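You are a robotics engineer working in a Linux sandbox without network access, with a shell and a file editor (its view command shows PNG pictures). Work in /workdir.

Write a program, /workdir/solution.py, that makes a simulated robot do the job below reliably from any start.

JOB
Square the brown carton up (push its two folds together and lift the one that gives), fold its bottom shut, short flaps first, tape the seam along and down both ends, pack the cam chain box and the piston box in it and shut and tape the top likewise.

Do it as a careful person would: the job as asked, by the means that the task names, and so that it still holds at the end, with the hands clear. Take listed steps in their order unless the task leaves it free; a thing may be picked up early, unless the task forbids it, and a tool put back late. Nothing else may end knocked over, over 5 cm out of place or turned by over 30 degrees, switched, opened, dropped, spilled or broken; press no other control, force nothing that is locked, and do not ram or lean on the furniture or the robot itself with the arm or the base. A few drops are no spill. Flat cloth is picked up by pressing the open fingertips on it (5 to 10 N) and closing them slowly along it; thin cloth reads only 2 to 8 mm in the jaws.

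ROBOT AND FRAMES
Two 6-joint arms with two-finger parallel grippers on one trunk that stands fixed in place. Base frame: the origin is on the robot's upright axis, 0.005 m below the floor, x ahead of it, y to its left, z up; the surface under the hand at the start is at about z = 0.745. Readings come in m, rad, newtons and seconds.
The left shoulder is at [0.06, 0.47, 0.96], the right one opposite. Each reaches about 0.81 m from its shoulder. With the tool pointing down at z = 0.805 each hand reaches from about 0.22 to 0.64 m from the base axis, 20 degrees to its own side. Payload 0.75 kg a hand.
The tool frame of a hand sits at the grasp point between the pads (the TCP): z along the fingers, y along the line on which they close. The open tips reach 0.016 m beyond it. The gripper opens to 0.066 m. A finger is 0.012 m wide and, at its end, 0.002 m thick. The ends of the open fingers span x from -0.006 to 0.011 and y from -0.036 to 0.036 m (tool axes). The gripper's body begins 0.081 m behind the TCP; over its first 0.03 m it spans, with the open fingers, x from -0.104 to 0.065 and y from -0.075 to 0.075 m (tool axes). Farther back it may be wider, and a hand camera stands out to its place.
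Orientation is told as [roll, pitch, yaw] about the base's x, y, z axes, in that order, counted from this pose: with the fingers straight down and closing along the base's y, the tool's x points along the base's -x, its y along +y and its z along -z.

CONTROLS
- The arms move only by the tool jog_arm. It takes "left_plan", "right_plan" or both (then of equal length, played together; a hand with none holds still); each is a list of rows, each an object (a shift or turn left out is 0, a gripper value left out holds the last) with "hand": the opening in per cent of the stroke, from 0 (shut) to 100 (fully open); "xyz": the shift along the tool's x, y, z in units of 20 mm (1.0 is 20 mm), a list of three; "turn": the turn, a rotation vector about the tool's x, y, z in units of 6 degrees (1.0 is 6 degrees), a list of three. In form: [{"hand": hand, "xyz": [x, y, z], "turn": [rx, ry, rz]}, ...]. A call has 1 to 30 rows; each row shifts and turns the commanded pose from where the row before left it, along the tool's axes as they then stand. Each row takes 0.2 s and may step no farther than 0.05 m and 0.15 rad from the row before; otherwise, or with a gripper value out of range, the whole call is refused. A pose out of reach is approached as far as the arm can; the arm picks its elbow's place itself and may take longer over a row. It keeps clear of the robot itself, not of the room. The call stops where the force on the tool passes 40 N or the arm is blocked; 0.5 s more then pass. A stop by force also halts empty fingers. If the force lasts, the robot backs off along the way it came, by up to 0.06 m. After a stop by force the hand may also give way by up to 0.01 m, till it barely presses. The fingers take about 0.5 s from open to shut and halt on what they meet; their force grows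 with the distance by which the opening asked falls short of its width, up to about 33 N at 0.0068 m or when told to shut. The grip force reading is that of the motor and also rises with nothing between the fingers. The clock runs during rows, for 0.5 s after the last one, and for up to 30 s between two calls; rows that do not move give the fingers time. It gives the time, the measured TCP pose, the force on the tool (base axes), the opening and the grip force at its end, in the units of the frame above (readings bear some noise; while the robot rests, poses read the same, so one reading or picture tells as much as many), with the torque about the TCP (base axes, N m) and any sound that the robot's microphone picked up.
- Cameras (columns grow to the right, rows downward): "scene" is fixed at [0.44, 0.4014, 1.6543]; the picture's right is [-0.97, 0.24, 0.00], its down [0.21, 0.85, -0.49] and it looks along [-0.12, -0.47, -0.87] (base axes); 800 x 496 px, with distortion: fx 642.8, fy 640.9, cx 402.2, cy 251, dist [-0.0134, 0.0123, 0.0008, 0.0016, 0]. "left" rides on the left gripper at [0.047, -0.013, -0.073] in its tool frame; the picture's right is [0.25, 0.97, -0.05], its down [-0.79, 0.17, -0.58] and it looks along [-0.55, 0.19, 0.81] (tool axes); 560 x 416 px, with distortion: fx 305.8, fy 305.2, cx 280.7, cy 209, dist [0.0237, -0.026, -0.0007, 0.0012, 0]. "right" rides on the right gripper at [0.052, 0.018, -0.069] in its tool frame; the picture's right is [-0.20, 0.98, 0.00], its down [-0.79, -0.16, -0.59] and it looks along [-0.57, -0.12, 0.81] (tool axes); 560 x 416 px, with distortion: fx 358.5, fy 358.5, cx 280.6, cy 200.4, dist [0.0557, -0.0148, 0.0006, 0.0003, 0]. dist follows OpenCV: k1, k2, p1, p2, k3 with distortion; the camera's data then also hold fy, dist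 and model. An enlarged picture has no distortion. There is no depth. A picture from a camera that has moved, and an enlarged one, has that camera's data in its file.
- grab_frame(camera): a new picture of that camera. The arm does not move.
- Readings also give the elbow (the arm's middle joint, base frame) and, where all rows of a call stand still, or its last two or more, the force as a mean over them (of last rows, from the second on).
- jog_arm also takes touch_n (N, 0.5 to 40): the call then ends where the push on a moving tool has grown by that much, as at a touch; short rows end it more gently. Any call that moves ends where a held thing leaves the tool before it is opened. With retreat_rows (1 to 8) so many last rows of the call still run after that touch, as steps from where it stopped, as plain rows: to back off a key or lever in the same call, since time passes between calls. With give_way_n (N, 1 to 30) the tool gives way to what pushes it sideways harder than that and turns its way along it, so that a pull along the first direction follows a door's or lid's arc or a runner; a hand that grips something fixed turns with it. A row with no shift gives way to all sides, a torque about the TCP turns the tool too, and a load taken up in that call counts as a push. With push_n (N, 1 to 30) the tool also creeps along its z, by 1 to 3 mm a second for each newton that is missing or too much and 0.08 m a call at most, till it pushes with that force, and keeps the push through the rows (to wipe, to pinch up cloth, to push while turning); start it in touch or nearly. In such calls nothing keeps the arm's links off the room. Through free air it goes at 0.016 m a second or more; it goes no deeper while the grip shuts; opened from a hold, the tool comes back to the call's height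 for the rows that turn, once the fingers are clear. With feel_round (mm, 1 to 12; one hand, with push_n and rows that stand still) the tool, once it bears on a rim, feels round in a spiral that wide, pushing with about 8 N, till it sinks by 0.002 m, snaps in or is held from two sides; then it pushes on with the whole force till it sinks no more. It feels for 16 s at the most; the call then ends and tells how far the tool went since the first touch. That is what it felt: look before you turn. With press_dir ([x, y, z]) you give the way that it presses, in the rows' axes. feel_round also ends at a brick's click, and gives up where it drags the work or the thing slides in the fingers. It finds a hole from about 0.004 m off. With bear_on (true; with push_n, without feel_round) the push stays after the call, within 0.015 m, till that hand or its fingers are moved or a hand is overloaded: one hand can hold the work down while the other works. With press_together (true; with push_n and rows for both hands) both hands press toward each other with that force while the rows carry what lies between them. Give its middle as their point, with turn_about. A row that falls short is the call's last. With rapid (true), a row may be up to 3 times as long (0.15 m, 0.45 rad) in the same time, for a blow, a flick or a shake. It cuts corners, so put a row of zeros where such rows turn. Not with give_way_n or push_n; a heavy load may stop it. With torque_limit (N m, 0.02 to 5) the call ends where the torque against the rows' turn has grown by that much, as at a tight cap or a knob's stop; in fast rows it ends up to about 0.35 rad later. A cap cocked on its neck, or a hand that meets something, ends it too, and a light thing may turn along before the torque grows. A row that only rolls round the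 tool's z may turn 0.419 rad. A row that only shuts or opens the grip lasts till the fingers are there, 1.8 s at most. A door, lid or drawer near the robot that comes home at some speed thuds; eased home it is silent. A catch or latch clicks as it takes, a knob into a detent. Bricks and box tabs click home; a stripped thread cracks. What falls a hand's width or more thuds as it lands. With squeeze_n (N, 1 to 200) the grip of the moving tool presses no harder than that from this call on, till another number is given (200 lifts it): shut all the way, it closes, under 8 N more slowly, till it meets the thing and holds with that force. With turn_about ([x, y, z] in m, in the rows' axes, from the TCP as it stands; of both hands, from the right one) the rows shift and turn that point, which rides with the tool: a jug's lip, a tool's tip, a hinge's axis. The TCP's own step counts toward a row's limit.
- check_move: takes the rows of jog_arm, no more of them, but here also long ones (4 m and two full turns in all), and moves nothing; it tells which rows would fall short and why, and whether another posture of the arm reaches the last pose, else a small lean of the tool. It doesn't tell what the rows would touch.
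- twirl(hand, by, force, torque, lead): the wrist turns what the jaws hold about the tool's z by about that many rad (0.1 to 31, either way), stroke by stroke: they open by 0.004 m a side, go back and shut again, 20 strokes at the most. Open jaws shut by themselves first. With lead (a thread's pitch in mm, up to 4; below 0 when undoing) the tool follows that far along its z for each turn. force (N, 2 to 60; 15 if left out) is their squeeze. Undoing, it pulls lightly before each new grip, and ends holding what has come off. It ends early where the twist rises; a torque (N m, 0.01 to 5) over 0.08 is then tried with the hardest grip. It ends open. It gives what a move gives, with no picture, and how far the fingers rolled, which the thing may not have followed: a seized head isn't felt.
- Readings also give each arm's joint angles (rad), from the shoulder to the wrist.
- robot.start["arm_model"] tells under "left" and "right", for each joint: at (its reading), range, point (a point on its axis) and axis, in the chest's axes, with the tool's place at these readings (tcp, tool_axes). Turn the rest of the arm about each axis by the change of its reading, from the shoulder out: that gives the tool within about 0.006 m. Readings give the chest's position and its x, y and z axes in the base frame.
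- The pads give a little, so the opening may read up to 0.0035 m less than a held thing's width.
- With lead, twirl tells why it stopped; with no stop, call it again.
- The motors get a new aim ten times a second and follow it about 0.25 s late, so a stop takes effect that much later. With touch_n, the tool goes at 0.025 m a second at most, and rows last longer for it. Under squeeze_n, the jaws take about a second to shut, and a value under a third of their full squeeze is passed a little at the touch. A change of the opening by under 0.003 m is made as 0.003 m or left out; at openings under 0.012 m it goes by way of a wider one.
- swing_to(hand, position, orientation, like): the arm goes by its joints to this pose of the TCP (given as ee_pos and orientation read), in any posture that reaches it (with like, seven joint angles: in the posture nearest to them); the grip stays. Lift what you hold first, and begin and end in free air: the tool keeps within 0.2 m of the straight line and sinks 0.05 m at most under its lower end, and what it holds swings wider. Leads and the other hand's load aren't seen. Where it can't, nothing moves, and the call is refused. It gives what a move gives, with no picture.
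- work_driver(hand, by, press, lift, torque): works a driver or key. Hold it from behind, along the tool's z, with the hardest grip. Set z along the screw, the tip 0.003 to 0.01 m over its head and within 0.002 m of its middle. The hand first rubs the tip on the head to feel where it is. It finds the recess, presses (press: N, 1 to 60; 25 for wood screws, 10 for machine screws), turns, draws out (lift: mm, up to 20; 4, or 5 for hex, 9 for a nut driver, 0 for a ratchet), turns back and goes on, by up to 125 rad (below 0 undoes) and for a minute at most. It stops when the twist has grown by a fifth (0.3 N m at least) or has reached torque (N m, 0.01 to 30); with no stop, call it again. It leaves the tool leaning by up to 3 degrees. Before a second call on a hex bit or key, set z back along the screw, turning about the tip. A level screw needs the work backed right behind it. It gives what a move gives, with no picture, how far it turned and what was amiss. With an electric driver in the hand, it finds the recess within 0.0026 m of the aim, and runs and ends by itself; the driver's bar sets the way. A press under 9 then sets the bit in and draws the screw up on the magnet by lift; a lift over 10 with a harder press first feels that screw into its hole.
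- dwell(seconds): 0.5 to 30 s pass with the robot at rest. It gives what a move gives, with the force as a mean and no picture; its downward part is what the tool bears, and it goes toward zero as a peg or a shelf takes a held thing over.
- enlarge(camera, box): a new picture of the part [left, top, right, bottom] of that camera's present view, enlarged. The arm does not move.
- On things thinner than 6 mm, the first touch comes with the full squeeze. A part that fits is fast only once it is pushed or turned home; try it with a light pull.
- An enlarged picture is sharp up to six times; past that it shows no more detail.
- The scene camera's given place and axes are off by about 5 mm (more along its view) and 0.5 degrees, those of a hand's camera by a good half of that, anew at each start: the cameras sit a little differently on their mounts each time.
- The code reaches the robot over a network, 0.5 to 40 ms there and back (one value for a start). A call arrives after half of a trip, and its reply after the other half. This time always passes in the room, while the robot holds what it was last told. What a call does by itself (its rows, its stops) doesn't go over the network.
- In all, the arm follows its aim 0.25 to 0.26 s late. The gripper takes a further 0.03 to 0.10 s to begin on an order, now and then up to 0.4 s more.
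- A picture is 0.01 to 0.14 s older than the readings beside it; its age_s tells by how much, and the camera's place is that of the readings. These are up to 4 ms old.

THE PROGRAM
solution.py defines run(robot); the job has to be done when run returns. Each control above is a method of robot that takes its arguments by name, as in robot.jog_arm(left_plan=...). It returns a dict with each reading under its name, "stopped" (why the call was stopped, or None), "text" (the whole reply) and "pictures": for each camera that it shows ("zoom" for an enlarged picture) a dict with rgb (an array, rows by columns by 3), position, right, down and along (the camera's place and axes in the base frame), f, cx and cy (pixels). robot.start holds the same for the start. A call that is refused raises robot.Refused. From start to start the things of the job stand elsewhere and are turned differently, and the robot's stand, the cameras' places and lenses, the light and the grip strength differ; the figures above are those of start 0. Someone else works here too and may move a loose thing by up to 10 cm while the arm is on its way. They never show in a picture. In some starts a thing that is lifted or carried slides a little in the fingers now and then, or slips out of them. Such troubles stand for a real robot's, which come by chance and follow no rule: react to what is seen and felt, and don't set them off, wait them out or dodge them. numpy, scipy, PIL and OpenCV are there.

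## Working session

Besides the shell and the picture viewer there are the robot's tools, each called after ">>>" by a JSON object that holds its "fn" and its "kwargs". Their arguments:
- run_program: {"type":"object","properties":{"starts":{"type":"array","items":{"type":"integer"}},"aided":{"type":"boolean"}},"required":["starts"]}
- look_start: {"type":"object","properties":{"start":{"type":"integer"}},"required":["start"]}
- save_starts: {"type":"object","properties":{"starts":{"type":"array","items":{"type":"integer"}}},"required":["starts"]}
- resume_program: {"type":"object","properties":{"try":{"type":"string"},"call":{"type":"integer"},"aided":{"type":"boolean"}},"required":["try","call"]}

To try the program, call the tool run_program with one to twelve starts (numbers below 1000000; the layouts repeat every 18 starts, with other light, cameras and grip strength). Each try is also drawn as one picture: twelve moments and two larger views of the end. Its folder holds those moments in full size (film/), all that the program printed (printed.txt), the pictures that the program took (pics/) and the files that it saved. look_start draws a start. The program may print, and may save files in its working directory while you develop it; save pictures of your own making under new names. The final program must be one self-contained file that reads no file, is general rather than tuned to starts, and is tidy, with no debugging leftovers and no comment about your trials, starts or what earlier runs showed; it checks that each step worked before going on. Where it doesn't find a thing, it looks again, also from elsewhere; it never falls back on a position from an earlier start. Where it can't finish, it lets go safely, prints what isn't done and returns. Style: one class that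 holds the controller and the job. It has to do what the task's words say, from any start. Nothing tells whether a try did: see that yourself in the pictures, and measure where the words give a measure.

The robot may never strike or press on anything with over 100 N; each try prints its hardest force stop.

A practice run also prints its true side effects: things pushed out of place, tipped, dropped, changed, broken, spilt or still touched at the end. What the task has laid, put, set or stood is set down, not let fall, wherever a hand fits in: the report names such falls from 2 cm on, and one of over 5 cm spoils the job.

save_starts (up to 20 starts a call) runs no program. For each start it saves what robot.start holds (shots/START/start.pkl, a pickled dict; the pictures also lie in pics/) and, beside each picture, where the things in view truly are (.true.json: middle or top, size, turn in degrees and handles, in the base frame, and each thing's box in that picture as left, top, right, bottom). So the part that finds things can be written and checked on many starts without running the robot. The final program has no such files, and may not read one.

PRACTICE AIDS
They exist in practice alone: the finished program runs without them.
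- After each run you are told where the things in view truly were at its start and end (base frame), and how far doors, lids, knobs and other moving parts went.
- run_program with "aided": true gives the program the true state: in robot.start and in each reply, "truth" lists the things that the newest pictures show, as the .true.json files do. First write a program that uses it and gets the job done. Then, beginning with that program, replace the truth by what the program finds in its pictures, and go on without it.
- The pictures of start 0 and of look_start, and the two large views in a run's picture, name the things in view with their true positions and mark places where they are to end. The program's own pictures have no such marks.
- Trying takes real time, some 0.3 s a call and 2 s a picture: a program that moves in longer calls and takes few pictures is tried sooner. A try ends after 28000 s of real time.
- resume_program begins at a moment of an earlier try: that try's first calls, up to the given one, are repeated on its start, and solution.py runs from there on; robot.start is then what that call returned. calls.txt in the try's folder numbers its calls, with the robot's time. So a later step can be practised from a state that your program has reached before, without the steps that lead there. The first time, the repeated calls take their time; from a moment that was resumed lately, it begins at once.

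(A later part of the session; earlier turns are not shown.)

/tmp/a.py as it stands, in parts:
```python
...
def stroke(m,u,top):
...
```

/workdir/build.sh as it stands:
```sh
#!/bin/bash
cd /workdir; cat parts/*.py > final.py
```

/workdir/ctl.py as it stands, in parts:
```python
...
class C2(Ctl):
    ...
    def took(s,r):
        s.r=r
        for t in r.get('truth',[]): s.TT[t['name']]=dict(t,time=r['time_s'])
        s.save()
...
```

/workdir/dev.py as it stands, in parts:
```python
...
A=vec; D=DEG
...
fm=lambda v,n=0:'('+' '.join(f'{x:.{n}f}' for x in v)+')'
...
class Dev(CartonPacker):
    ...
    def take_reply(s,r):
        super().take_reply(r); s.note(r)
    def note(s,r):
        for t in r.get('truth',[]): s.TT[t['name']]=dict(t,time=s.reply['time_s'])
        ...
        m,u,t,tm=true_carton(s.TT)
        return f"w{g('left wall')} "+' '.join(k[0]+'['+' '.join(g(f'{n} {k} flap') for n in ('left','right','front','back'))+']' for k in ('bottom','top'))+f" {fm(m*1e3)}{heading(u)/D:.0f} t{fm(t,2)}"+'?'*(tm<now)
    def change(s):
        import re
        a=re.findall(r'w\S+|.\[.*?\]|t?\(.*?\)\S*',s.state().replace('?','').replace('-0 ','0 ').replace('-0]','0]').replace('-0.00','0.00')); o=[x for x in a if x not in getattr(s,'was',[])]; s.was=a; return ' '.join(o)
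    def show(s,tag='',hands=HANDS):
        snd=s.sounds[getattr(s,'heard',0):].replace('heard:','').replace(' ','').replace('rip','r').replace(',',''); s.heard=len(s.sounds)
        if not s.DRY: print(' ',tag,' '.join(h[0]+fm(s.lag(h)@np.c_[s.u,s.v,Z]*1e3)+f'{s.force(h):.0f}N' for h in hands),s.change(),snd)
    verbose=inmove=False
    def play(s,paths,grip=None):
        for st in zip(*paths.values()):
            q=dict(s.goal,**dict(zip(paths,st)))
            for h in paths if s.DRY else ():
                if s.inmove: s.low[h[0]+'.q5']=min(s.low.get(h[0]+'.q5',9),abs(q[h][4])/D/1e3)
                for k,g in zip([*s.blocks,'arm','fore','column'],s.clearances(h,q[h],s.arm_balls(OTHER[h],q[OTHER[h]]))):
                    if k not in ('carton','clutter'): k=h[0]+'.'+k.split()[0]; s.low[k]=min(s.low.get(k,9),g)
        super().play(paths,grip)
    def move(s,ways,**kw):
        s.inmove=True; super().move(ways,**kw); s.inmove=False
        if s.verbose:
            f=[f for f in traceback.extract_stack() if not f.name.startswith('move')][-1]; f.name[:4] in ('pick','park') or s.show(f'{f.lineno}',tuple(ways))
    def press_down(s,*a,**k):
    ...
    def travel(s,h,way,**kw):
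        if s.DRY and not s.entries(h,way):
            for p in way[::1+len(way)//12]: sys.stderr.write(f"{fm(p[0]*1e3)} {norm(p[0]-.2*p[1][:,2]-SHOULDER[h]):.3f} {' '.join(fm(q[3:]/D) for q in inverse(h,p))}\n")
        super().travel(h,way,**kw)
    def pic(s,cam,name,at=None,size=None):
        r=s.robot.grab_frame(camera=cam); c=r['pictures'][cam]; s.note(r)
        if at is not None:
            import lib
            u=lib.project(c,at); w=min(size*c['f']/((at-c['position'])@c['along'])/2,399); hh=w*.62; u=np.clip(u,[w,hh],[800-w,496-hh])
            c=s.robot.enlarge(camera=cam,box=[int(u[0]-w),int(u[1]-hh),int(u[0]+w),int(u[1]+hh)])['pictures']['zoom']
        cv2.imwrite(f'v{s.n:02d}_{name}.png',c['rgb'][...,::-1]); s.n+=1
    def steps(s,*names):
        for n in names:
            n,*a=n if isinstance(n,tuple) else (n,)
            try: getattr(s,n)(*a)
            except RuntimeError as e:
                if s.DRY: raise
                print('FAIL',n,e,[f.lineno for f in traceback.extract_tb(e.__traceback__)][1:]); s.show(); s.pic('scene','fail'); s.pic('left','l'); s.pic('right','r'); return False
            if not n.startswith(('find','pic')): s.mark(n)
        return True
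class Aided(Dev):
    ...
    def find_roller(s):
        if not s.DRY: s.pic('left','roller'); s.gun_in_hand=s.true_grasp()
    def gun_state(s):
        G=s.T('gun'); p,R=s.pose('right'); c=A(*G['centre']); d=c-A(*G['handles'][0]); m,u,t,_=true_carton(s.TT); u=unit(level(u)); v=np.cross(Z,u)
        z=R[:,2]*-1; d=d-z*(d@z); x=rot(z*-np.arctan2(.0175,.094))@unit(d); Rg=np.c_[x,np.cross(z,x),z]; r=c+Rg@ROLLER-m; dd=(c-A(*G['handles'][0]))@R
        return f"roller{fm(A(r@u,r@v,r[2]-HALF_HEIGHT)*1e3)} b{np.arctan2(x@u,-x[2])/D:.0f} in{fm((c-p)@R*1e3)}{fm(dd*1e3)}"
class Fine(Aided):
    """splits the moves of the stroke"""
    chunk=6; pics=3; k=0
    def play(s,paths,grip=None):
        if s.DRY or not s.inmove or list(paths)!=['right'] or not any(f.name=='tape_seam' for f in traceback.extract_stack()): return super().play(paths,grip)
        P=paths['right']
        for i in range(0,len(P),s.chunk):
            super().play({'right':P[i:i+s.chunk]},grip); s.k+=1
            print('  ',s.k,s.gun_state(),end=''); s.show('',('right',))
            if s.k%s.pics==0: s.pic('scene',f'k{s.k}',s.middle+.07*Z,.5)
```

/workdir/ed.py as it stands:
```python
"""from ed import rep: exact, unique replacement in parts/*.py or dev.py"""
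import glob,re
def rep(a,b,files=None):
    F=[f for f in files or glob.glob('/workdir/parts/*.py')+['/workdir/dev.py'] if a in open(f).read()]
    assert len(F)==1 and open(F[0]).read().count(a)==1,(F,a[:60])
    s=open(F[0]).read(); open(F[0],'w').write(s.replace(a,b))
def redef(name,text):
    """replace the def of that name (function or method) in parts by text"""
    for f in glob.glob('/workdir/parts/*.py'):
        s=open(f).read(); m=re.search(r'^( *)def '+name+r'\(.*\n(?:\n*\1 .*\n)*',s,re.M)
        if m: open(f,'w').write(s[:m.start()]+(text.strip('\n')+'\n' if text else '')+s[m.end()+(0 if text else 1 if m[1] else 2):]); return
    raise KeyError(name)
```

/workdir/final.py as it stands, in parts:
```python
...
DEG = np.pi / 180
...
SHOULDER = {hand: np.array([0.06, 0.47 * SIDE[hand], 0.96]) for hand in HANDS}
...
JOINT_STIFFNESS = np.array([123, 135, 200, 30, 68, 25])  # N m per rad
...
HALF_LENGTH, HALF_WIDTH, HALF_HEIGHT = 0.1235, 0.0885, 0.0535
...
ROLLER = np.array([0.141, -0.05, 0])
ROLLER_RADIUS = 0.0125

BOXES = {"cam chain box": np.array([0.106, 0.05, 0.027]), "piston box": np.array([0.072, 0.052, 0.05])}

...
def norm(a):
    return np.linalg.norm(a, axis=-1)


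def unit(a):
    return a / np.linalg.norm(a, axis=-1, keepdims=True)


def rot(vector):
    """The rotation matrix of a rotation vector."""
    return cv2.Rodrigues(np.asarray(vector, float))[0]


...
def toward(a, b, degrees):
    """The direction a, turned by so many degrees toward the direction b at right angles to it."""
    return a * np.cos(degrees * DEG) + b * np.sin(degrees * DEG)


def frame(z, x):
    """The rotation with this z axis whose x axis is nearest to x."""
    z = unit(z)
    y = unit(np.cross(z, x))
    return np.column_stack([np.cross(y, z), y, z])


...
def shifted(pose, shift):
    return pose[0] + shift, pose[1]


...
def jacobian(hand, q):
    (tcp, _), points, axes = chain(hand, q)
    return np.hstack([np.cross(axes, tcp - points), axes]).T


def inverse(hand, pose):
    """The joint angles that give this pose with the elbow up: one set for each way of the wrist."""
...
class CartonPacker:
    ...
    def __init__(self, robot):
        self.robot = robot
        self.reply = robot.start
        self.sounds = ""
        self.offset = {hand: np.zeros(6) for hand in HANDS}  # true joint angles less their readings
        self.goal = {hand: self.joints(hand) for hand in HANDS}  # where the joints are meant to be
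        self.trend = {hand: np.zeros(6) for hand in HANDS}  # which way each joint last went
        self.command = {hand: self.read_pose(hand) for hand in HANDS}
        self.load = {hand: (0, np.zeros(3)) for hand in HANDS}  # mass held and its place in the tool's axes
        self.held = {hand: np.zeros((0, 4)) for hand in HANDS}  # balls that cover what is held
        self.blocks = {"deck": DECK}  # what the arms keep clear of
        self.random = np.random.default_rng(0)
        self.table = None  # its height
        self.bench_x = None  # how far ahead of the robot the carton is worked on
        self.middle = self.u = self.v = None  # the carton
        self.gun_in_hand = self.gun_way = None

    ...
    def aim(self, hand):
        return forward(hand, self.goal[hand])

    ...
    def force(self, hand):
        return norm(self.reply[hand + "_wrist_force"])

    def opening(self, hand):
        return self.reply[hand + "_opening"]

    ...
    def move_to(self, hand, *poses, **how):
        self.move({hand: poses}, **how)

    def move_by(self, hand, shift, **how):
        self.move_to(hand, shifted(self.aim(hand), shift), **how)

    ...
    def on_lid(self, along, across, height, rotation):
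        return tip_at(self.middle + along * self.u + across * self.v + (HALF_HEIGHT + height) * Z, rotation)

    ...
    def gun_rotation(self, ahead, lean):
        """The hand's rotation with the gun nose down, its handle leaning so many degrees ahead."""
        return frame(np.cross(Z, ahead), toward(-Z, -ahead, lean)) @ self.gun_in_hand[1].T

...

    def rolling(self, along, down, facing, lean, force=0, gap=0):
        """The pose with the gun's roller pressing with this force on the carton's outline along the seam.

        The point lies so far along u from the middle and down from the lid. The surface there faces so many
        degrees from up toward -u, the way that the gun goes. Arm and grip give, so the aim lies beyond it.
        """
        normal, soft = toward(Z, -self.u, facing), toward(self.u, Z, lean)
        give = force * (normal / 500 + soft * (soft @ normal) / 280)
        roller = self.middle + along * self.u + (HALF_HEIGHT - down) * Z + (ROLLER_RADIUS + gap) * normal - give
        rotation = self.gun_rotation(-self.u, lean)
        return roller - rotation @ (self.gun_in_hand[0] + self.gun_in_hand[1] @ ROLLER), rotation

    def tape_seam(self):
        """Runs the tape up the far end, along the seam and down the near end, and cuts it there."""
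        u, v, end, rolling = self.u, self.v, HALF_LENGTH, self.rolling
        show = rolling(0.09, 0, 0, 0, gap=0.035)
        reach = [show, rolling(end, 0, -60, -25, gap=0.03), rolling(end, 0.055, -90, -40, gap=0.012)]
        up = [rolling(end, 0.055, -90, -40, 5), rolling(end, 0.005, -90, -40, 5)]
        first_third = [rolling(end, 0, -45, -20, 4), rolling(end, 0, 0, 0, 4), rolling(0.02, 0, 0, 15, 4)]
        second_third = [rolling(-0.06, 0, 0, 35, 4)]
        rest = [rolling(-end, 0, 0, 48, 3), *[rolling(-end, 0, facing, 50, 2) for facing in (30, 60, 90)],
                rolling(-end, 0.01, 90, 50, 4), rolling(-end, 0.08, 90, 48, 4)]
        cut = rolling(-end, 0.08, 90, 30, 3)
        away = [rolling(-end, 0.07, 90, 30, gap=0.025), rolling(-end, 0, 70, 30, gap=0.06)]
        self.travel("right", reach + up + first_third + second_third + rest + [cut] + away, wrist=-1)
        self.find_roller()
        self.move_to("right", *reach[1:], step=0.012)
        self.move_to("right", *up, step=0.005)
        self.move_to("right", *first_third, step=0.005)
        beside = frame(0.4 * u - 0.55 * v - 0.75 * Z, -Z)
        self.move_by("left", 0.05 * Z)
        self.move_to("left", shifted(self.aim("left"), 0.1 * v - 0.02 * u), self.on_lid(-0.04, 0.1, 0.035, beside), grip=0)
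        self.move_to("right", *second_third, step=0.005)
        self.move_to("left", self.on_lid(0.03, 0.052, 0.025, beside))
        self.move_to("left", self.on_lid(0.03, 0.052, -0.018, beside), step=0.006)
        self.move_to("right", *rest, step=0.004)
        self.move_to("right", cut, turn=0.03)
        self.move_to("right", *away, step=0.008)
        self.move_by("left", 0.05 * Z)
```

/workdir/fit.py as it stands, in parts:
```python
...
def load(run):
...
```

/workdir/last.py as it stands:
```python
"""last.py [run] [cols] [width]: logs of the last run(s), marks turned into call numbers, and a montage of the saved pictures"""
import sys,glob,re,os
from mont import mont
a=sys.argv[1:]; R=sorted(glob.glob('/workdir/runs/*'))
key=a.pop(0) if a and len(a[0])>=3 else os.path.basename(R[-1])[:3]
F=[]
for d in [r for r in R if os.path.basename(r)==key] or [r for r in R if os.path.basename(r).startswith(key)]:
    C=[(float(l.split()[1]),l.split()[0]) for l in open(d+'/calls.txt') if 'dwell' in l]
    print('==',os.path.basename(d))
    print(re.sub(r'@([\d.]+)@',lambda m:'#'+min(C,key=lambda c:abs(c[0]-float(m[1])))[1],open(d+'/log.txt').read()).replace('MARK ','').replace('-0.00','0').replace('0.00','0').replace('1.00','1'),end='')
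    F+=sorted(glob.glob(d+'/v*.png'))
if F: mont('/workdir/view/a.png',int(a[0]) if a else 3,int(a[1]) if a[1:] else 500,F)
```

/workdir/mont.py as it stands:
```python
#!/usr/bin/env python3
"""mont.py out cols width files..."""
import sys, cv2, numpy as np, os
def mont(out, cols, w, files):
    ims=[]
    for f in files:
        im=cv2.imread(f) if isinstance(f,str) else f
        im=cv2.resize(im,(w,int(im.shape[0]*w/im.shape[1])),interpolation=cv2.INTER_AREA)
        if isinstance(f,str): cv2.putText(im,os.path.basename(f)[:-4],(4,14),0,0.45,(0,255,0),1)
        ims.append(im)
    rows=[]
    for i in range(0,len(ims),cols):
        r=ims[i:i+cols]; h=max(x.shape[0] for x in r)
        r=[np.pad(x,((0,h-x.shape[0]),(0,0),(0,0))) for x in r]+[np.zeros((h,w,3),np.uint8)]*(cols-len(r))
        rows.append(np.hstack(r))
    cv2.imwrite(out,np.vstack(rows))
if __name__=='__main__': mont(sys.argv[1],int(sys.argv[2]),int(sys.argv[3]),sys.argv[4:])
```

View /workdir/view/a.png

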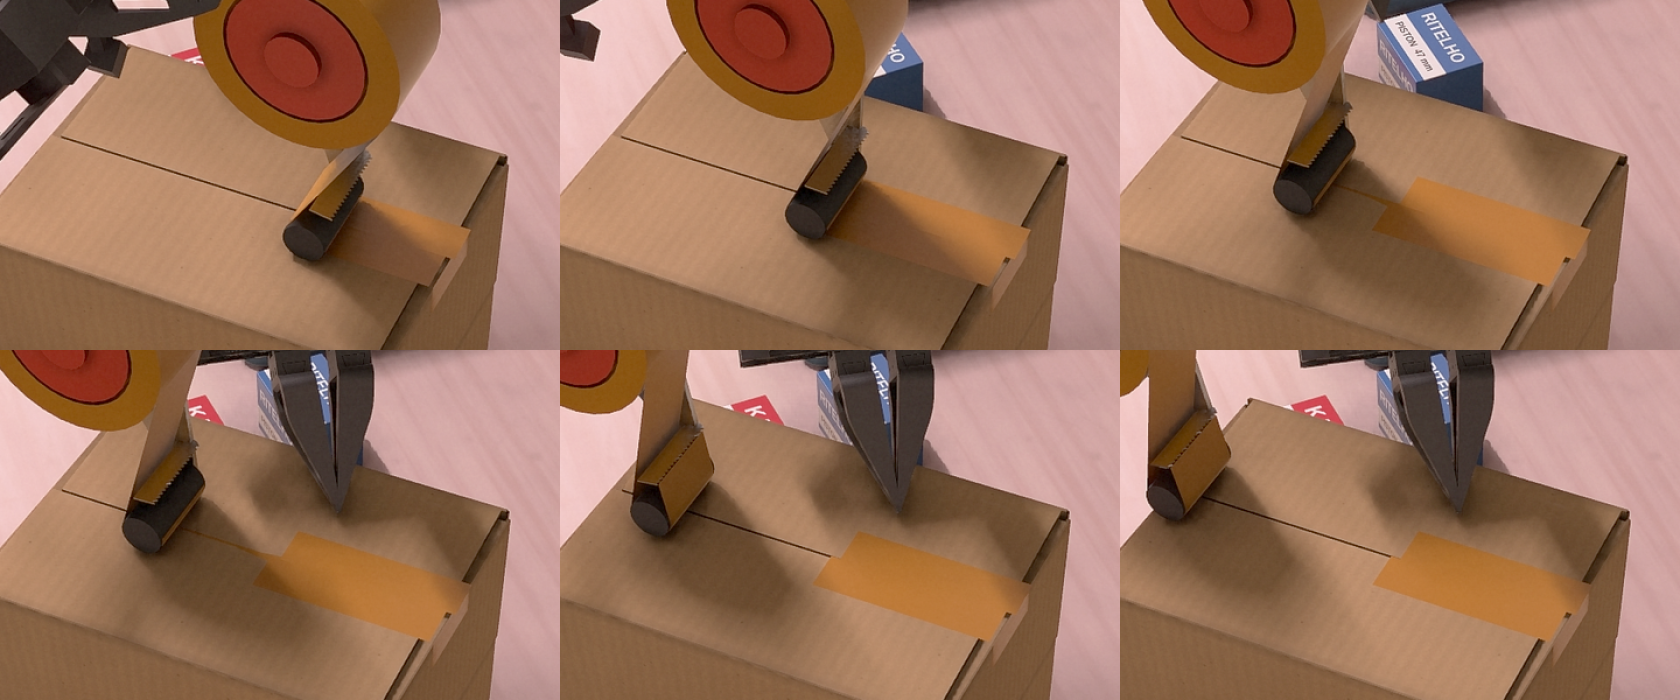

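```bash
cd /workdir
python3 - <<'E'
from ed import *
redef('rolling','''
    def rolling(self, along, down, facing, lean, force=0, drag=0, gap=0):
        """The pose with the gun's roller pressing on the carton's outline along the seam.

        The point lies so far along u from the middle and down from the lid. The surface there faces so many
        degrees from up toward -u, the way that the gun goes. The aim allows for how arm and grip give under
        the force on the surface, the tape's drag and the gun's weight.
        """
        normal, ahead = toward(Z, -self.u, facing), toward(-self.u, -Z, facing)
        roller = self.middle + along * self.u + (HALF_HEIGHT - down) * Z + (ROLLER_RADIUS + gap) * normal
        rotation = self.gun_rotation(-self.u, lean)
        lever = rotation @ (self.gun_in_hand[0] + self.gun_in_hand[1] @ ROLLER)
        push = force * normal - drag * ahead
        torque = np.cross(lever, push - 1.2 * Z) @ self.v
        return roller - lever - push / 500, rot(-torque / GRIP_STIFFNESS * self.v) @ rotation
''')
rep("ROLLER_RADIUS = 0.0125\n","ROLLER_RADIUS = 0.0125\nGRIP_STIFFNESS = 3.5  # N m per rad by which the handle pitches in the jaws\n")
rep('''in{fm((c-p)@R*1e3)}{fm(dd*1e3)}"''','''d{np.arctan2(-dd[1],dd[0])/D-10.5:.1f} x{((c-p)@R)[0]*1e3:.0f} T{A(*s.reply['right_ft_torque'])@R[:,2]:.2f} Ft{A(*s.reply['right_wrist_force'])@unit(np.cross(p-.2*R[:,2]-SHOULDER['right'],Z)):.1f} o{s.opening('right')*1e3:.1f}"''')
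E
cat > solution.py <<'E'
import sys; sys.path.insert(0,'/workdir')
from dev import *
class T(Fine):
    def tape_seam(self):
        u, v, end, rolling = self.u, self.v, HALF_LENGTH, self.rolling
        show = rolling(0.09, 0, 0, 0, gap=0.035)
        reach = [show, rolling(end, 0, -60, -25, gap=0.03), rolling(end, 0.055, -90, -45, gap=0.012)]
        self.travel("right", reach, wrist=-1); self.find_roller(); self.pics=99; self.chunk=30
        self.move_to("right", *reach[1:], step=0.012)
        for F in (0,2,4,6,7): self.move_to('right',rolling(end,.055,-90,-45,F),step=.005,turn=.03)
        for d in (.045,.03,.018,.008): self.move_to('right',rolling(end,d,-90,-45,7,2),step=.005,turn=.03)
        self.pic('scene','a',self.middle+.07*Z,.4)
        for a in [(end,.008,-90,-45,3,2),(end,.005,-90,-45,0,1),(end,0,-45,-25,0,2,.003),(end,0,0,0,0,2,.003),(end-.008,0,0,0,2,1),(end-.008,0,0,0,5,1),(end-.008,0,0,0,8,1),(.1,0,0,0,8,2),(.085,0,0,0,8,2),(.07,0,0,0,8,2),(.07,0,0,0,0,1,.003),(.04,0,0,0,0,2,.003),(.04,0,0,0,8,2),(.02,0,0,0,8,2)]:
            self.move_to('right',rolling(*a),step=.005,turn=.03)
        self.move_by("left", 0.05 * Z); self.move_by('left',.12*v)
        for a in [(0,0,0,10,6,2),(-.02,0,0,20,5,2),(-.04,0,0,30,4,2),(-.06,0,0,40,3,2),(-.08,0,0,40,2,2),(-.1,0,0,40,1,2)]:
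            self.move_to('right',rolling(*a),step=.005,turn=.03)
        self.pic('scene','b',self.middle+.04*Z,.4)
def run(robot):
    c=T(robot); c.steps('tape_seam')
E
python3 dry.py 043 107
```

```text
dry ok
```

>>> {"fn": "resume_program", "kwargs": {"try": "043_start14", "call": 107, "aided": true}}

```text
start 14: the program ran to its end; ended at 405 s after 39 calls; force stops 0; side effects: carton gun is still touched; picture: runs/045_start14/film.png
truly, at the start (base frame, m): brown carton middle [0.39, -0.14, 0.749], turned -87.0 degrees; cam chain box middle [0.37, 0.198, 0.761], turned -102.0 degrees; brown carton inside top [0.346, -0.142, 0.836], turned -87.0 degrees; piston box middle [0.479, 0.224, 0.773], turned -32.0 degrees; brown carton left wall middle [0.389, -0.105, 0.756], turned to 2.0 degrees (shut 90.0, open 0.0); brown carton left bottom flap middle [0.299, -0.109, 0.756], turned to 0.0 degrees (shut 90.0, open 0.0); brown carton front bottom flap middle [0.297, -0.145, 0.749], turned to 0.0 degrees (shut 90.0, open 0.0); brown carton left top flap middle [0.479, -0.101, 0.756], turned to 0.0 degrees (shut 90.0, open 0.0); brown carton front top flap middle [0.484, -0.136, 0.749], turned to 0.0 degrees (shut 90.0, open 0.0); brown carton back wall middle [0.398, -0.31, 0.759], turned to 178.0 degrees (shut 90.0, open 0.0); brown carton back bottom flap middle [0.305, -0.314, 0.759], turned to 0.0 degrees (shut 90.0, open 0.0); brown carton back top flap middle [0.492, -0.306, 0.759], turned to 0.0 degrees (shut 90.0, open 0.0); brown carton right wall middle [0.4, -0.345, 0.752], turned to 2.0 degrees (shut 90.0, open 0.0); brown carton right bottom flap middle [0.31, -0.349, 0.752], turned to -0.0 degrees (shut 90.0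, open 0.0); brown carton right top flap middle [0.49, -0.341, 0.752], turned to -0.0 degrees (shut 90.0, open 0.0); red tape gun middle [0.438, -0.503, 0.776], turned -14.0 degrees
truly, at the end (base frame, m): brown carton middle [0.315, -0.08, 0.884], turned -49.0 degrees; cam chain box middle [0.447, 0.243, 0.761], turned -90.0 degrees; brown carton inside top [0.38, -0.024, 0.928], turned -49.0 degrees; piston box middle [0.533, 0.24, 0.773], turned -90.0 degrees; red tape gun middle [0.279, 0.093, 1.092], turned -54.0 degrees; brown carton back bottom flap middle [0.418, -0.001, 0.934], turned to 90.3 degrees (shut 90.0, open 0.0); brown carton left bottom flap middle [0.33, 0.032, 0.927], turned to 94.1 degrees (shut 90.0, open 0.0); brown carton back wall middle [0.451, 0.027, 0.884], turned to 92.3 degrees (shut 90.0, open 0.0); brown carton left wall middle [0.304, 0.066, 0.884], turned to 87.7 degrees (shut 90.0, open 0.0); brown carton front bottom flap middle [0.347, -0.052, 0.934], turned to 90.4 degrees (shut 90.0, open 0.0); brown carton right bottom flap middle [0.435, -0.085, 0.93], turned to 91.2 degrees (shut 90.0, open 0.0); brown carton left top flap middle [0.304, 0.066, 0.794], turned to 0.0 degrees (shut 90.0, open 0.0); brown carton right wall middle [0.462, -0.119, 0.884], turned to 87.7 degrees (shut 90.0, open 0.0); brown carton front top flap middle [0.315, -0.08, 0.79], turned to 0.7 degrees (shut 90.0, open 0.0); brown carton right top flap middle [0.462, -0.119, 0.794], turned to -0.0 degrees (shut 90.0, open 0.0); blue towel tub middle [0.64, 0.424, 0.775], turned -94.0 degrees
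truly, parts that move: brown carton left wall turns from 90 (shut) to 0 (open) degrees: 2 at the start, 2 to 87.8 on the way, 87.7 at the end; brown carton left bottom flap turns from 90 (shut) to 0 (open) degrees: 0 at the start, 0 to 94.9 on the way, 94.1 at the end; brown carton front bottom flap turns from 90 (shut) to 0 (open) degrees: 0 at the start, 0 to 90.4 on the way, 90.4 at the end; brown carton left top flap turns from 90 (shut) to 0 (open) degrees: 0 at the start, 0 to 0 on the way, 0 at the end; brown carton front top flap turns from 90 (shut) to 0 (open) degrees: 0 at the start, 0 to 0.7 on the way, 0.7 at the end; brown carton back wall turns from 90 (shut) to 0 (open) degrees: 178 at the start, 92.2 to 178 on the way, 92.3 at the end; brown carton back bottom flap turns from 90 (shut) to 0 (open) degrees: 0 at the start, 0 to 90.3 on the way, 90.3 at the end; brown carton back top flap turns from 90 (shut) to 0 (open) degrees: 0 at the start, 0 to 0 on the way, 0 at the end
```

```bash
cd /workdir && rm runs/045*/v00*; python3 last.py 2 800
```

```text
== 045_start14
from 043_start14
   grasp (62 -15 -3) 1.1 -17.1 
   1 roller(138 0 -53) b-47 d0.4 x62 T-0.30 Ft-1.2 o21.8   r(2 -1 2)10N  
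  9 r(2 -1 2)10N  
   2 roller(136 -2 -52) b-48 d-0.1 x63 T-0.31 Ft0.2 o21.8   r(4 0 -2)17N  
  10 r(4 0 -2)17N  
   3 roller(137 -2 -52) b-48 d2.1 x62 T-0.93 Ft6.0 o21.9   r(9 -3 -3)24N  r
  10 r(9 -3 -3)24N  
   4 roller(136 -2 -51) b-48 d5.5 x62 T-1.03 Ft7.9 o22.7   r(13 -3 -2)25N (382 -27 885)-50 
  10 r(13 -3 -2)25N  
   5 roller(136 -1 -51) b-48 d9.3 x61 T-1.07 Ft9.1 o23.7   r(16 -3 -0)23N (382 -26 885)-50 t(0.01 -0.01 -1) 
  10 r(16 -3 -0)23N  
   6 roller(136 -4 -50) b-48 d11.0 x60 T-1.03 Ft7.0 o24.2   r(17 -3 0)24N (382 -24 886)-49 
  10 r(17 -3 0)24N  
   7 roller(136 -4 -44) b-48 d15.5 x59 T-1.31 Ft8.5 o25.8   r(14 -2 -3)18N (379 -22 889)-50 t(0.03 -0.03 -1) 
  11 r(14 -2 -3)18N  
   8 roller(135 -4 -26) b-48 d15.3 x59 T-1.23 Ft6.6 o25.8   r(14 -3 -2)18N  r
  11 r(14 -3 -2)18N  
   9 roller(135 -4 -14) b-48 d15.6 x58 T-1.09 Ft6.8 o25.8   r(13 -2 -3)18N  r
  11 r(13 -2 -3)18N  
   10 roller(134 -4 -3) b-49 d15.2 x59 T-1.04 Ft6.2 o25.8   r(13 -2 -2)17N  
  11 r(13 -2 -2)17N  
   11 roller(137 -5 -11) b-43 d16.1 x59 T-0.16 Ft0.4 o25.8   r(3 -1 3)12N t[0 0 0 1] (383 -26 884)-50 t(0 0 -1) 
  14 r(3 -1 3)12N  
   12 roller(148 -6 -23) b-39 d11.3 x62 T-0.16 Ft-1.1 o24.3   r(-1 -0 2)14N  
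  14 r(-1 -0 2)14N  
   13 roller(117 -3 14) b-30 d4.3 x67 T0 Ft0.9 o22.6   r(2 1 -4)13N  
  14 r(2 1 -4)13N  
   14 roller(95 -1 14) b-7 d0.8 x68 T-0.04 Ft1.6 o21.8   r(-0 1 -2)15N  
  14 r(-0 1 -2)15N  
   15 roller(99 1 10) b-4 d0.3 x69 T0.21 Ft2.2 o21.8   r(-1 1 6)8N  r
  14 r(-1 1 6)8N  
   16 roller(98 2 11) b-4 d-0.5 x68 T0.46 Ft1.7 o21.8   r(-1 -0 11)10N  
  14 r(-1 -0 11)10N  
   17 roller(96 3 12) b-4 d-1.9 x68 T0.86 Ft-1.1 o21.8   r(-3 -1 17)11N  
  14 r(-3 -1 17)11N  
   18 roller(79 2 11) b-6 d-1.6 x68 T0.25 Ft3.3 o21.8   r(2 -2 16)14N  r
  14 r(2 -2 16)14N  
   19 roller(65 1 11) b-5 d-1.4 x68 T0.27 Ft2.2 o21.8   r(2 -2 16)13N  r
  14 r(2 -2 16)13N  
   20 roller(48 3 11) b-6 d-1.7 x68 T0.28 Ft2.4 o21.8   r(1 -1 16)11N  r
  14 r(1 -1 16)11N  
   21 roller(51 -4 10) b-5 d-0.9 x68 T0.03 Ft-0.9 o21.8   r(1 1 -3)16N  
  14 r(1 1 -3)16N  
   22 roller(8 -2 17) b-8 d-1.0 x68 T-0.01 Ft0.5 o21.8   r(-0 1 1)16N  
  14 r(-0 1 1)16N  
   23 roller(13 1 11) b-6 d-1.9 x68 T0.72 Ft0.5 o21.8   r(-1 -2 15)10N  r
  14 r(-1 -2 15)10N  
   24 roller(-3 2 12) b-6 d-2.1 x67 T0.24 Ft2.6 o21.8   r(3 -0 15)13N  
  14 r(3 -0 15)13N  
  15 l(-0 -3 -0)10N  
  15 l(-1 1 -0)16N  
   25 roller(-33 1 11) b1 d-1.5 x67 T0.24 Ft0.7 o21.8   r(3 0 13)11N  rr
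  17 r(3 0 13)11N  
   26 roller(-56 1 11) b10 d-0.9 x67 T-0.08 Ft1.8 o21.8   r(2 0 16)15N  r
  17 r(2 0 16)15N  
   27 roller(-71 2 11) b21 d-0.1 x65 T-0.35 Ft1.8 o21.8   r(2 1 19)15N  r
  17 r(2 1 19)15N  
   28 roller(-82 0 10) b33 d0.6 x65 T-0.46 Ft2.2 o21.8   r(1 1 18)17N b[94 91 90 90] t[0 0 1 1] 
  17 r(1 1 18)17N  
   29 roller(-99 -0 11) b34 d0.7 x64 T-0.38 Ft1.1 o21.8   r(2 1 15)18N  r
  17 r(2 1 15)18N  
   30 roller(-116 -1 11) b36 d0.6 x65 T-0.06 Ft0.5 o21.8   r(0 1 11)19N  r
  17 r(0 1 11)19N  
tape_seam #146 w88 b[94 91 90 90] t[0 -0 1 1?] (383 -26 884)-50 t(0 0 -1) 
```

View /workdir/view/a.png

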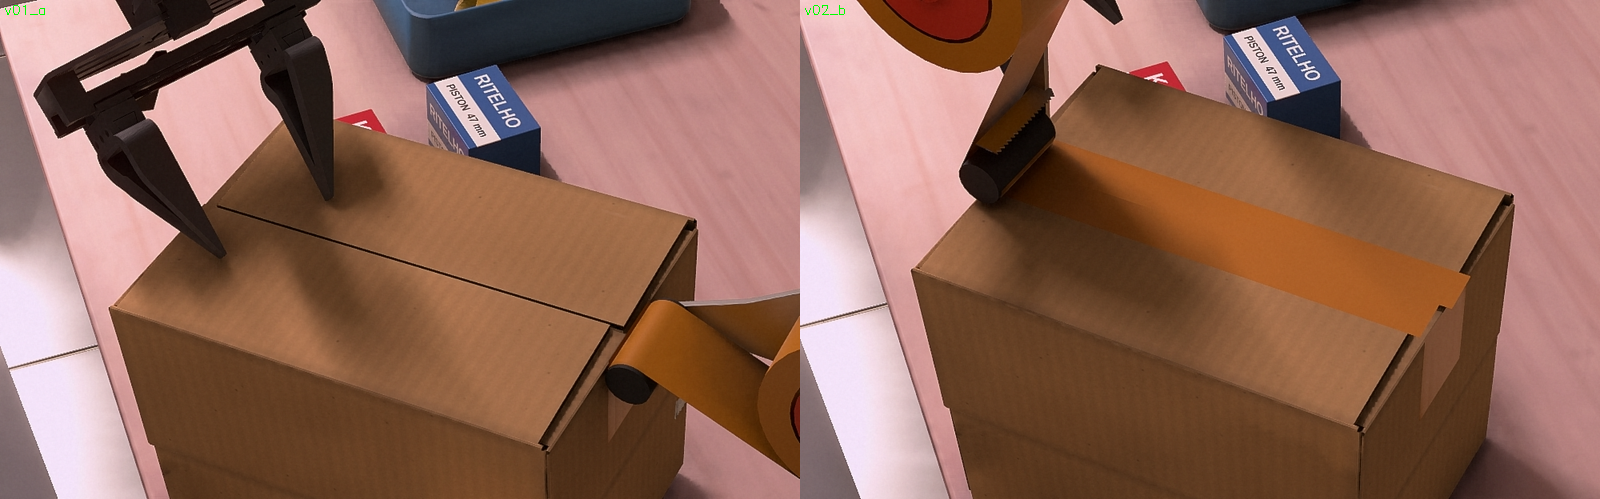

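```bash
cd /workdir
python3 - <<'E'
from ed import *
redef('rolling','''
    def rolling(self, along, down, facing, lean, force=0, gap=0):
        """The pose with the gun's roller pressing with this force on the carton's outline along the seam.

        The point lies so far along u from the middle and down from the lid. The surface there faces so many
        degrees from up toward -u, the way that the gun goes. The aim allows for how the arm and the grip give.
        """
        normal, ahead = toward(Z, -self.u, facing), toward(-self.u, -Z, facing)
        roller = self.middle + along * self.u + (HALF_HEIGHT - down) * Z + (ROLLER_RADIUS + gap) * normal
        rotation = self.gun_rotation(-self.u, lean)
        lever = rotation @ (self.gun_in_hand[0] + self.gun_in_hand[1] @ ROLLER)
        push = force * normal - min(force / 3, TAPE_DRAG) * ahead
        wrench = np.r_[push, np.cross(lever, push)]
        give = np.zeros(6)
        for q in inverse("right", (roller - lever, rotation))[:1]:
            slope = jacobian("right", q)
            give = slope @ (slope.T @ wrench / JOINT_STIFFNESS)
        pitch = self.gun_pitch - wrench[3:] @ self.v / GRIP_STIFFNESS
        return roller - lever - give[:3], rot(pitch * self.v - give[3:]) @ rotation

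    def lay_tape(self, start, end, facing, lean, force):
        """Rolls the tape on from one (along, down) to another, and returns the force that it took.

        The tape is heard as it first sticks and with every 2 cm; where it is not, the roller presses harder.
        """
        points = np.linspace(start, end, int(norm(np.subtract(end, start)) / 0.028) + 1)
        most = force + 12
        for index, point in enumerate(points):
            self.sounds = ""
            self.move_to("right", self.rolling(*point, facing, lean, force), step=0.004)
            while "rip" not in self.sounds and force < most:
                force += 1
                self.move_to("right", self.rolling(*point, facing, lean, force), step=0.004)
            if "snap" in self.sounds or "rip" not in self.sounds:
                raise RuntimeError("the tape does not stick")
            if index == 0:
                force += 1.5
                self.move_to("right", self.rolling(*point, facing, lean, force), step=0.004)
        return force
''')
redef('tape_seam','''
    def tape_seam(self):
        """Runs the tape up the far end, along the seam and down the near end, and cuts it there."""
        u, v, end, rolling = self.u, self.v, HALF_LENGTH, self.rolling
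        self.gun_pitch, seated = 0, self.opening("right")
        self.travel("right", [rolling(0.09, 0, 0, 0, gap=0.035), rolling(end, 0.045, -90, -55, gap=0.012), rolling(0, 0, 0, 0),
                              rolling(-end, 0.075, 90, 52, gap=0.012)], wrist=-1)
        self.find_roller()
        self.move_to("right", rolling(end, 0, -60, -30, gap=0.03), rolling(end, 0.045, -90, -55, gap=0.012), step=0.012)
        self.lay_tape((end, 0.045), (end, 0.008), -90, -55, 1)
        self.move_to("right", rolling(end, 0.006, -90, -55, gap=0.004), rolling(end, 0, -45, -28, gap=0.009),
                     rolling(end, 0, 0, 0, gap=0.009), step=0.008)
        self.gun_pitch = np.interp(self.opening("right") - seated, (0.0002, 0.0009, 0.004), (0, 5.5, 15.5)) * DEG
        self.move_to("right", rolling(end - 0.012, 0, 0, 0, gap=0.008), step=0.008)
        force = self.lay_tape((end - 0.012, 0), (0.01, 0), 0, 0, 4.5)
        beside = frame(0.4 * u - 0.55 * v - 0.75 * Z, -Z)
        self.move_by("left", 0.05 * Z)
        self.move_to("left", shifted(self.aim("left"), 0.11 * v - 0.02 * u), self.on_lid(-0.04, 0.12, 0.035, beside), grip=0)
        force = self.lay_tape((-0.02, 0), (-0.05, 0), 0, 5, force - 1.5)
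        self.move_to("left", self.on_lid(0.04, 0.066, 0.025, beside))
        self.move_to("left", self.on_lid(0.04, 0.066, -0.018, beside), step=0.006)
        self.gun_pitch = np.interp(self.opening("right") - seated, (0.0002, 0.0009, 0.004), (0, 5.5, 15.5)) * DEG
        self.lay_tape((-0.08, 0), (0.01 - end, 0), 0, 10, force - 1.5)
        self.move_to("right", rolling(0.008 - end, 0, 0, 10, gap=0.006), rolling(-end, 0, 30, 30, gap=0.012),
                     rolling(-end, 0, 70, 45, gap=0.012), rolling(-end, 0.014, 90, 52, gap=0.01), step=0.008)
        force = self.lay_tape((-end, 0.014), (-end, 0.075), 90, 52, 1)
        for lean in range(46, 21, -3):
            self.move_to("right", rolling(-end, 0.075, 90, lean, force - 1.5), turn=0.03)
            if "snap" in self.sounds:
                break
        self.move_to("right", rolling(-end, 0.07, 90, lean, gap=0.025), rolling(-end, 0, 70, 30, gap=0.06), step=0.008)
        self.move_by("left", 0.05 * Z)
''')
rep("GRIP_STIFFNESS = 3.5 ","TAPE_DRAG = 2  # N\nGRIP_STIFFNESS = 25 ")
rep("self.gun_in_hand = self.gun_way = None","self.gun_home = self.gun_way = self.gun_in_hand = None\n        self.gun_pitch = 0  # by how much the handle has pried the jaws open")
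rep("snd=s.sounds[getattr(s,'heard',0):].replace('heard:','').replace(' ','').replace('rip','r').replace(',',''); s.heard=len(s.sounds)","snd=s.snd.replace('heard:','').replace(' ','').replace('rip','r').replace(',',''); s.snd=''")
rep("super().take_reply(r); s.note(r)","super().take_reply(r); s.note(r); s.snd+=''.join(l for l in r['text'].splitlines() if 'heard' in l)\n        if s.DRY: s.sounds+='rip'")
rep("verbose=inmove=False","verbose=inmove=False; snd=''")
rep("if s.verbose:\n","if s.verbose and not(isinstance(s,Fine) and list(ways)==['right'] and s.load['right'][0]):\n")
rep("chunk=6; pics=3","chunk=30; pics=999")
E
cat > solution.py <<'E'
import sys; sys.path.insert(0,'/workdir')
from dev import *
def run(robot):
    c=Fine(robot); c.verbose=True
    shut=lambda p:[('find_carton',p),'fold_short_flaps',('find_carton',p),'fold_long_flaps',('find_carton','shut'),'find_gun','take_gun','tape_seam','put_gun_back']
    c.picc=lambda n:c.pic('scene',n,c.middle,.5)
    c.steps('tape_seam','put_gun_back',('picc','taped'),
      ('find_carton','shut'),'lay_down',('picc','lying'),('find_carton','lying'),('stand_up','top up'),('find_carton','top up'),('pack','cam chain box',20),('pack','piston box',-16),('picc','packed'),*shut('top up'),('picc','end'))
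E
python3 dry.py 043 107
```

```text
from 043_start14
  File "/workdir/solution.py", line 7, in run
  File "/workdir/dev.py", line 86, in steps
  File "/workdir/dev.py", line 40, in mark
AttributeError: Can't get local object 'run.<locals>.<lambda>'
```

```bash
cd /workdir && sed -i '/c.picc=lambda/d' solution.py && python3 - <<'E'
from ed import *
rep("    def steps(s,*names):","    def picc(s,n): s.pic('scene',n,s.middle,.5)\n    def steps(s,*names):")
E
python3 dry.py 043 107
```

```text
 tape_seam  r.arm:10 l.arm:9; put_gun_back  r.table:-19 r.gun:-25; pack  l.table:-8 l.piston:11 l.cam:4; pack  l.table:-5 l.piston:3; take_gun  r.table:1 r.gun:-31; tape_seam  r.deck:12 r.table:-1 r.arm:10 l.arm:9; put_gun_back  r.table:-19 r.gun:-25;dry ok
```

>>> {"fn": "resume_program", "kwargs": {"try": "043_start14", "call": 107, "aided": true}}

```text
start 14: the program ran to its end; ended at 419 s after 46 calls; force stops 0; side effects: parts carton back bottom is still touched; carton gun is still touched; picture: runs/046_start14/film.png
truly, at the start (base frame, m): brown carton middle [0.39, -0.14, 0.749], turned -87.0 degrees; cam chain box middle [0.37, 0.198, 0.761], turned -102.0 degrees; brown carton inside top [0.346, -0.142, 0.836], turned -87.0 degrees; piston box middle [0.479, 0.224, 0.773], turned -32.0 degrees; brown carton left wall middle [0.389, -0.105, 0.756], turned to 2.0 degrees (shut 90.0, open 0.0); brown carton left bottom flap middle [0.299, -0.109, 0.756], turned to 0.0 degrees (shut 90.0, open 0.0); brown carton front bottom flap middle [0.297, -0.145, 0.749], turned to 0.0 degrees (shut 90.0, open 0.0); brown carton left top flap middle [0.479, -0.101, 0.756], turned to 0.0 degrees (shut 90.0, open 0.0); brown carton front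 top flap middle [0.484, -0.136, 0.749], turned to 0.0 degrees (shut 90.0, open 0.0); brown carton back wall middle [0.398, -0.31, 0.759], turned to 178.0 degrees (shut 90.0, open 0.0); brown carton back bottom flap middle [0.305, -0.314, 0.759], turned to 0.0 degrees (shut 90.0, open 0.0); brown carton back top flap middle [0.492, -0.306, 0.759], turned to 0.0 degrees (shut 90.0, open 0.0); brown carton right wall middle [0.4, -0.345, 0.752], turned to 2.0 degrees (shut 90.0, open 0.0); brown carton right bottom flap middle [0.31, -0.349, 0.752], turned to -0.0 degrees (shut 90.0, open 0.0); brown carton right top flap middle [0.49, -0.341, 0.752], turned to -0.0 degrees (shut 90.0, open 0.0); red tape gun middle [0.438, -0.503, 0.776], turned -14.0 degrees
truly, at the end (base frame, m): brown carton middle [0.315, -0.089, 0.884], turned -49.0 degrees; cam chain box middle [0.447, 0.243, 0.761], turned -90.0 degrees; brown carton inside top [0.38, -0.032, 0.928], turned -49.0 degrees; piston box middle [0.533, 0.24, 0.773], turned -90.0 degrees; brown carton back bottom flap middle [0.417, -0.008, 0.934], turned to 90.3 degrees (shut 90.0, open 0.0); brown carton back wall middle [0.45, 0.02, 0.884], turned to 92.3 degrees (shut 90.0, open 0.0); brown carton right bottom flap middle [0.435, -0.093, 0.93], turned to 90.5 degrees (shut 90.0, open 0.0); red tape gun middle [0.259, 0.13, 0.98], turned -53.0 degrees; brown carton front bottom flap middle [0.347, -0.06, 0.934], turned to 90.3 degrees (shut 90.0, open 0.0); brown carton right wall middle [0.463, -0.126, 0.884], turned to 87.7 degrees (shut 90.0, open 0.0); brown carton left bottom flap middle [0.33, 0.024, 0.928], turned to 92.9 degrees (shut 90.0, open 0.0); brown carton left wall middle [0.302, 0.058, 0.884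], turned to 87.7 degrees (shut 90.0, open 0.0); brown carton right top flap middle [0.462, -0.126, 0.794], turned to -0.0 degrees (shut 90.0, open 0.0); brown carton front top flap middle [0.316, -0.088, 0.79], turned to 1.4 degrees (shut 90.0, open 0.0); carton leaflet middle [0.775, -0.204, 0.88], turned -101.0 degrees
truly, parts that move: brown carton left wall turns from 90 (shut) to 0 (open) degrees: 2 at the start, 2 to 87.8 on the way, 87.7 at the end; brown carton left bottom flap turns from 90 (shut) to 0 (open) degrees: 0 at the start, 0 to 94.9 on the way, 92.9 at the end; brown carton front bottom flap turns from 90 (shut) to 0 (open) degrees: 0 at the start, 0 to 90.4 on the way, 90.3 at the end; brown carton left top flap turns from 90 (shut) to 0 (open) degrees: 0 at the start, 0 to 0 on the way, 0 at the end; brown carton front top flap turns from 90 (shut) to 0 (open) degrees: 0 at the start, 0 to 2 on the way, 1.4 at the end; brown carton back wall turns from 90 (shut) to 0 (open) degrees: 178 at the start, 92.2 to 178 on the way, 92.3 at the end; brown carton back bottom flap turns from 90 (shut) to 0 (open) degrees: 0 at the start, 0 to 90.3 on the way, 90.3 at the end; brown carton back top flap turns from 90 (shut) to 0 (open) degrees: 0 at the start, 0 to 0 on the way, 0 at the end
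```

```bash
cd /workdir && python3 last.py 3 560 | sed 's/roller//;s/  */ /g'
```

```text
== 046_start14
from 043_start14
 grasp (62 -14 -3) 0.9 -17.0 
 1 (151 -1 -46) b-54 d-0.1 x62 T-0.39 Ft-1.6 o21.8 r(0 0 4)14N 
 2 (137 -2 -49) b-55 d0.3 x63 T-0.38 Ft2.6 o21.8 r(2 -0 -2)24N 
 3 (137 -2 -49) b-55 d0.7 x62 T-0.54 Ft3.6 o21.8 r(4 -1 -1)22N r
 4 (137 -3 -49) b-55 d0.8 x62 T-0.62 Ft5.0 o21.8 r(8 -3 -2)18N 
 5 (137 -0 -16) b-54 d1.3 x62 T-0.67 Ft3.8 o21.8 r(6 0 -3)16N (382 -27 885)-50 
 6 (137 -1 -16) b-54 d1.9 x62 T-0.84 Ft4.7 o21.8 r(8 -1 -3)15N t(0.01 -0.01 -1) r
 7 (127 -1 11) b-5 d1.0 x62 T-0.04 Ft3.2 o21.8 r(-1 2 -4)14N (382 -28 884)-50 t(0 0 -1) 
 8 (125 0 18) b1 d0.8 x62 T0.05 Ft2.1 o21.8 r(-1 1 -3)15N 
 9 (113 -1 16) b1 d0.9 x62 T0 Ft2.1 o21.8 r(-1 2 -4)19N 
 10 (102 -2 10) b-2 d0.2 x62 T0.31 Ft-0.7 o21.8 r(-1 -1 14)5N r
 11 (101 -2 11) b-2 d-0.2 x62 T0.43 Ft0.2 o21.8 r(1 -2 19)10N 
 12 (68 -2 11) b-2 d-0.5 x62 T0.20 Ft1.7 o21.8 r(2 -1 20)13N rr
 13 (33 -3 11) b-3 d-0.6 x62 T0.23 Ft3.0 o21.8 r(4 -2 19)13N rr
 14 (-4 -2 12) b-3 d-1.0 x62 T0.28 Ft1.6 o21.8 r(3 -1 19)12N rr
 733 l(-1 -3 -2)9N 
 734 l(-2 1 1)20N b[94 91 90 90] 
 15 (-30 -2 11) b2 d-0.8 x62 T0.05 Ft1.7 o21.8 r(3 -1 14)13N r
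 16 (-31 -3 11) b2 d-0.1 x62 T0.25 Ft2.3 o21.8 r(4 -2 20)14N 
 17 (-62 -5 11) b2 d-0.4 x62 T0.11 Ft2.6 o21.8 r(3 -2 20)13N rr
 736 l(-2 -1 2)31N 
 737 l(1 -3 21)24N b[93 91 90 90] t[0 0 2 1] (381 -29 884)-50 
 18 (-92 -2 11) b7 d-0.6 x61 T-0.02 Ft2.3 o21.8 r(3 -2 15)13N (381 -30 884)-50 r
 19 (-93 -2 11) b7 d-0.5 x61 T-0.05 Ft0.7 o21.8 r(4 -2 21)16N 
 20 (-136 -11 -7) b6 d-0.7 x61 T0.22 Ft0.9 o21.8 r(-2 -3 3)16N r
 21 (-157 0 -7) b48 d-1.0 x59 T0.55 Ft0.6 o21.8 r(-0 -3 7)25N (382 -31 884)-50 
 22 (-155 1 -10) b50 d-0.7 x59 T0.43 Ft-0.3 o21.8 r(1 -2 9)18N 
 23 (-141 1 -22) b52 d-1.0 x59 T0.40 Ft-0.1 o21.8 r(-2 -0 -7)30N 
 24 (-138 2 -24) b51 d-1.6 x59 T0.40 Ft-0.8 o21.8 r(-1 -1 -6)5N 
 25 (-136 -0 -24) b52 d-0.8 x59 T0.49 Ft-0.6 o21.8 r(-3 -2 -6)5N 
 26 (-135 -0 -24) b51 d-1.1 x60 T0.74 Ft-0.6 o21.8 r(-5 -4 -4)4N 
 27 (-135 1 -26) b51 d-1.5 x59 T0.76 Ft-2.7 o21.9 r(-6 -4 -3)6N (381 -32 884)-50 
 28 (-136 2 -28) b50 d-3.2 x60 T0.75 Ft-2.7 o22.2 r(-7 -5 -2)6N 
 29 (-135 3 -29) b49 d-4.4 x61 T1.03 Ft-2.8 o22.6 r(-7 -6 -0)7N 
 30 (-136 3 -33) b48 d-6.6 x62 T1.03 Ft-1.8 o22.9 r(-7 -6 -1)11N 
 31 (-136 4 -34) b47 d-7.9 x62 T1.10 Ft-2.3 o23.4 r(-8 -7 0)5N 
 32 (-136 6 -37) b46 d-10.1 x63 T1.09 Ft-3.9 o23.8 r(-8 -7 1)9N r
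 33 (-136 7 -39) b45 d-12.1 x63 T1.04 Ft-2.8 o24.5 r(-10 -7 1)14N (382 -32 884)-49 
 34 (-137 9 -68) b44 d-12.9 x63 T0.94 Ft-2.8 o24.6 r(-8 -6 6)6N r
 35 (-137 11 -90) b46 d-12.4 x63 T0.51 Ft-3.7 o24.6 r(-14 -8 13)8N 
 36 (-138 12 -90) b46 d-12.5 x62 T0.73 Ft-3.5 o24.6 r(-16 -10 12)5N (382 -34 884)-49 
 37 (-137 11 -91) b46 d-12.4 x63 T0.81 Ft-6.2 o24.6 r(-19 -12 12)10N t[0 0 1 1] 
FAIL tape_seam the tape does not stick [742, 712]
 l(4 -4 21)21N r(-19 -12 12)10N 
```

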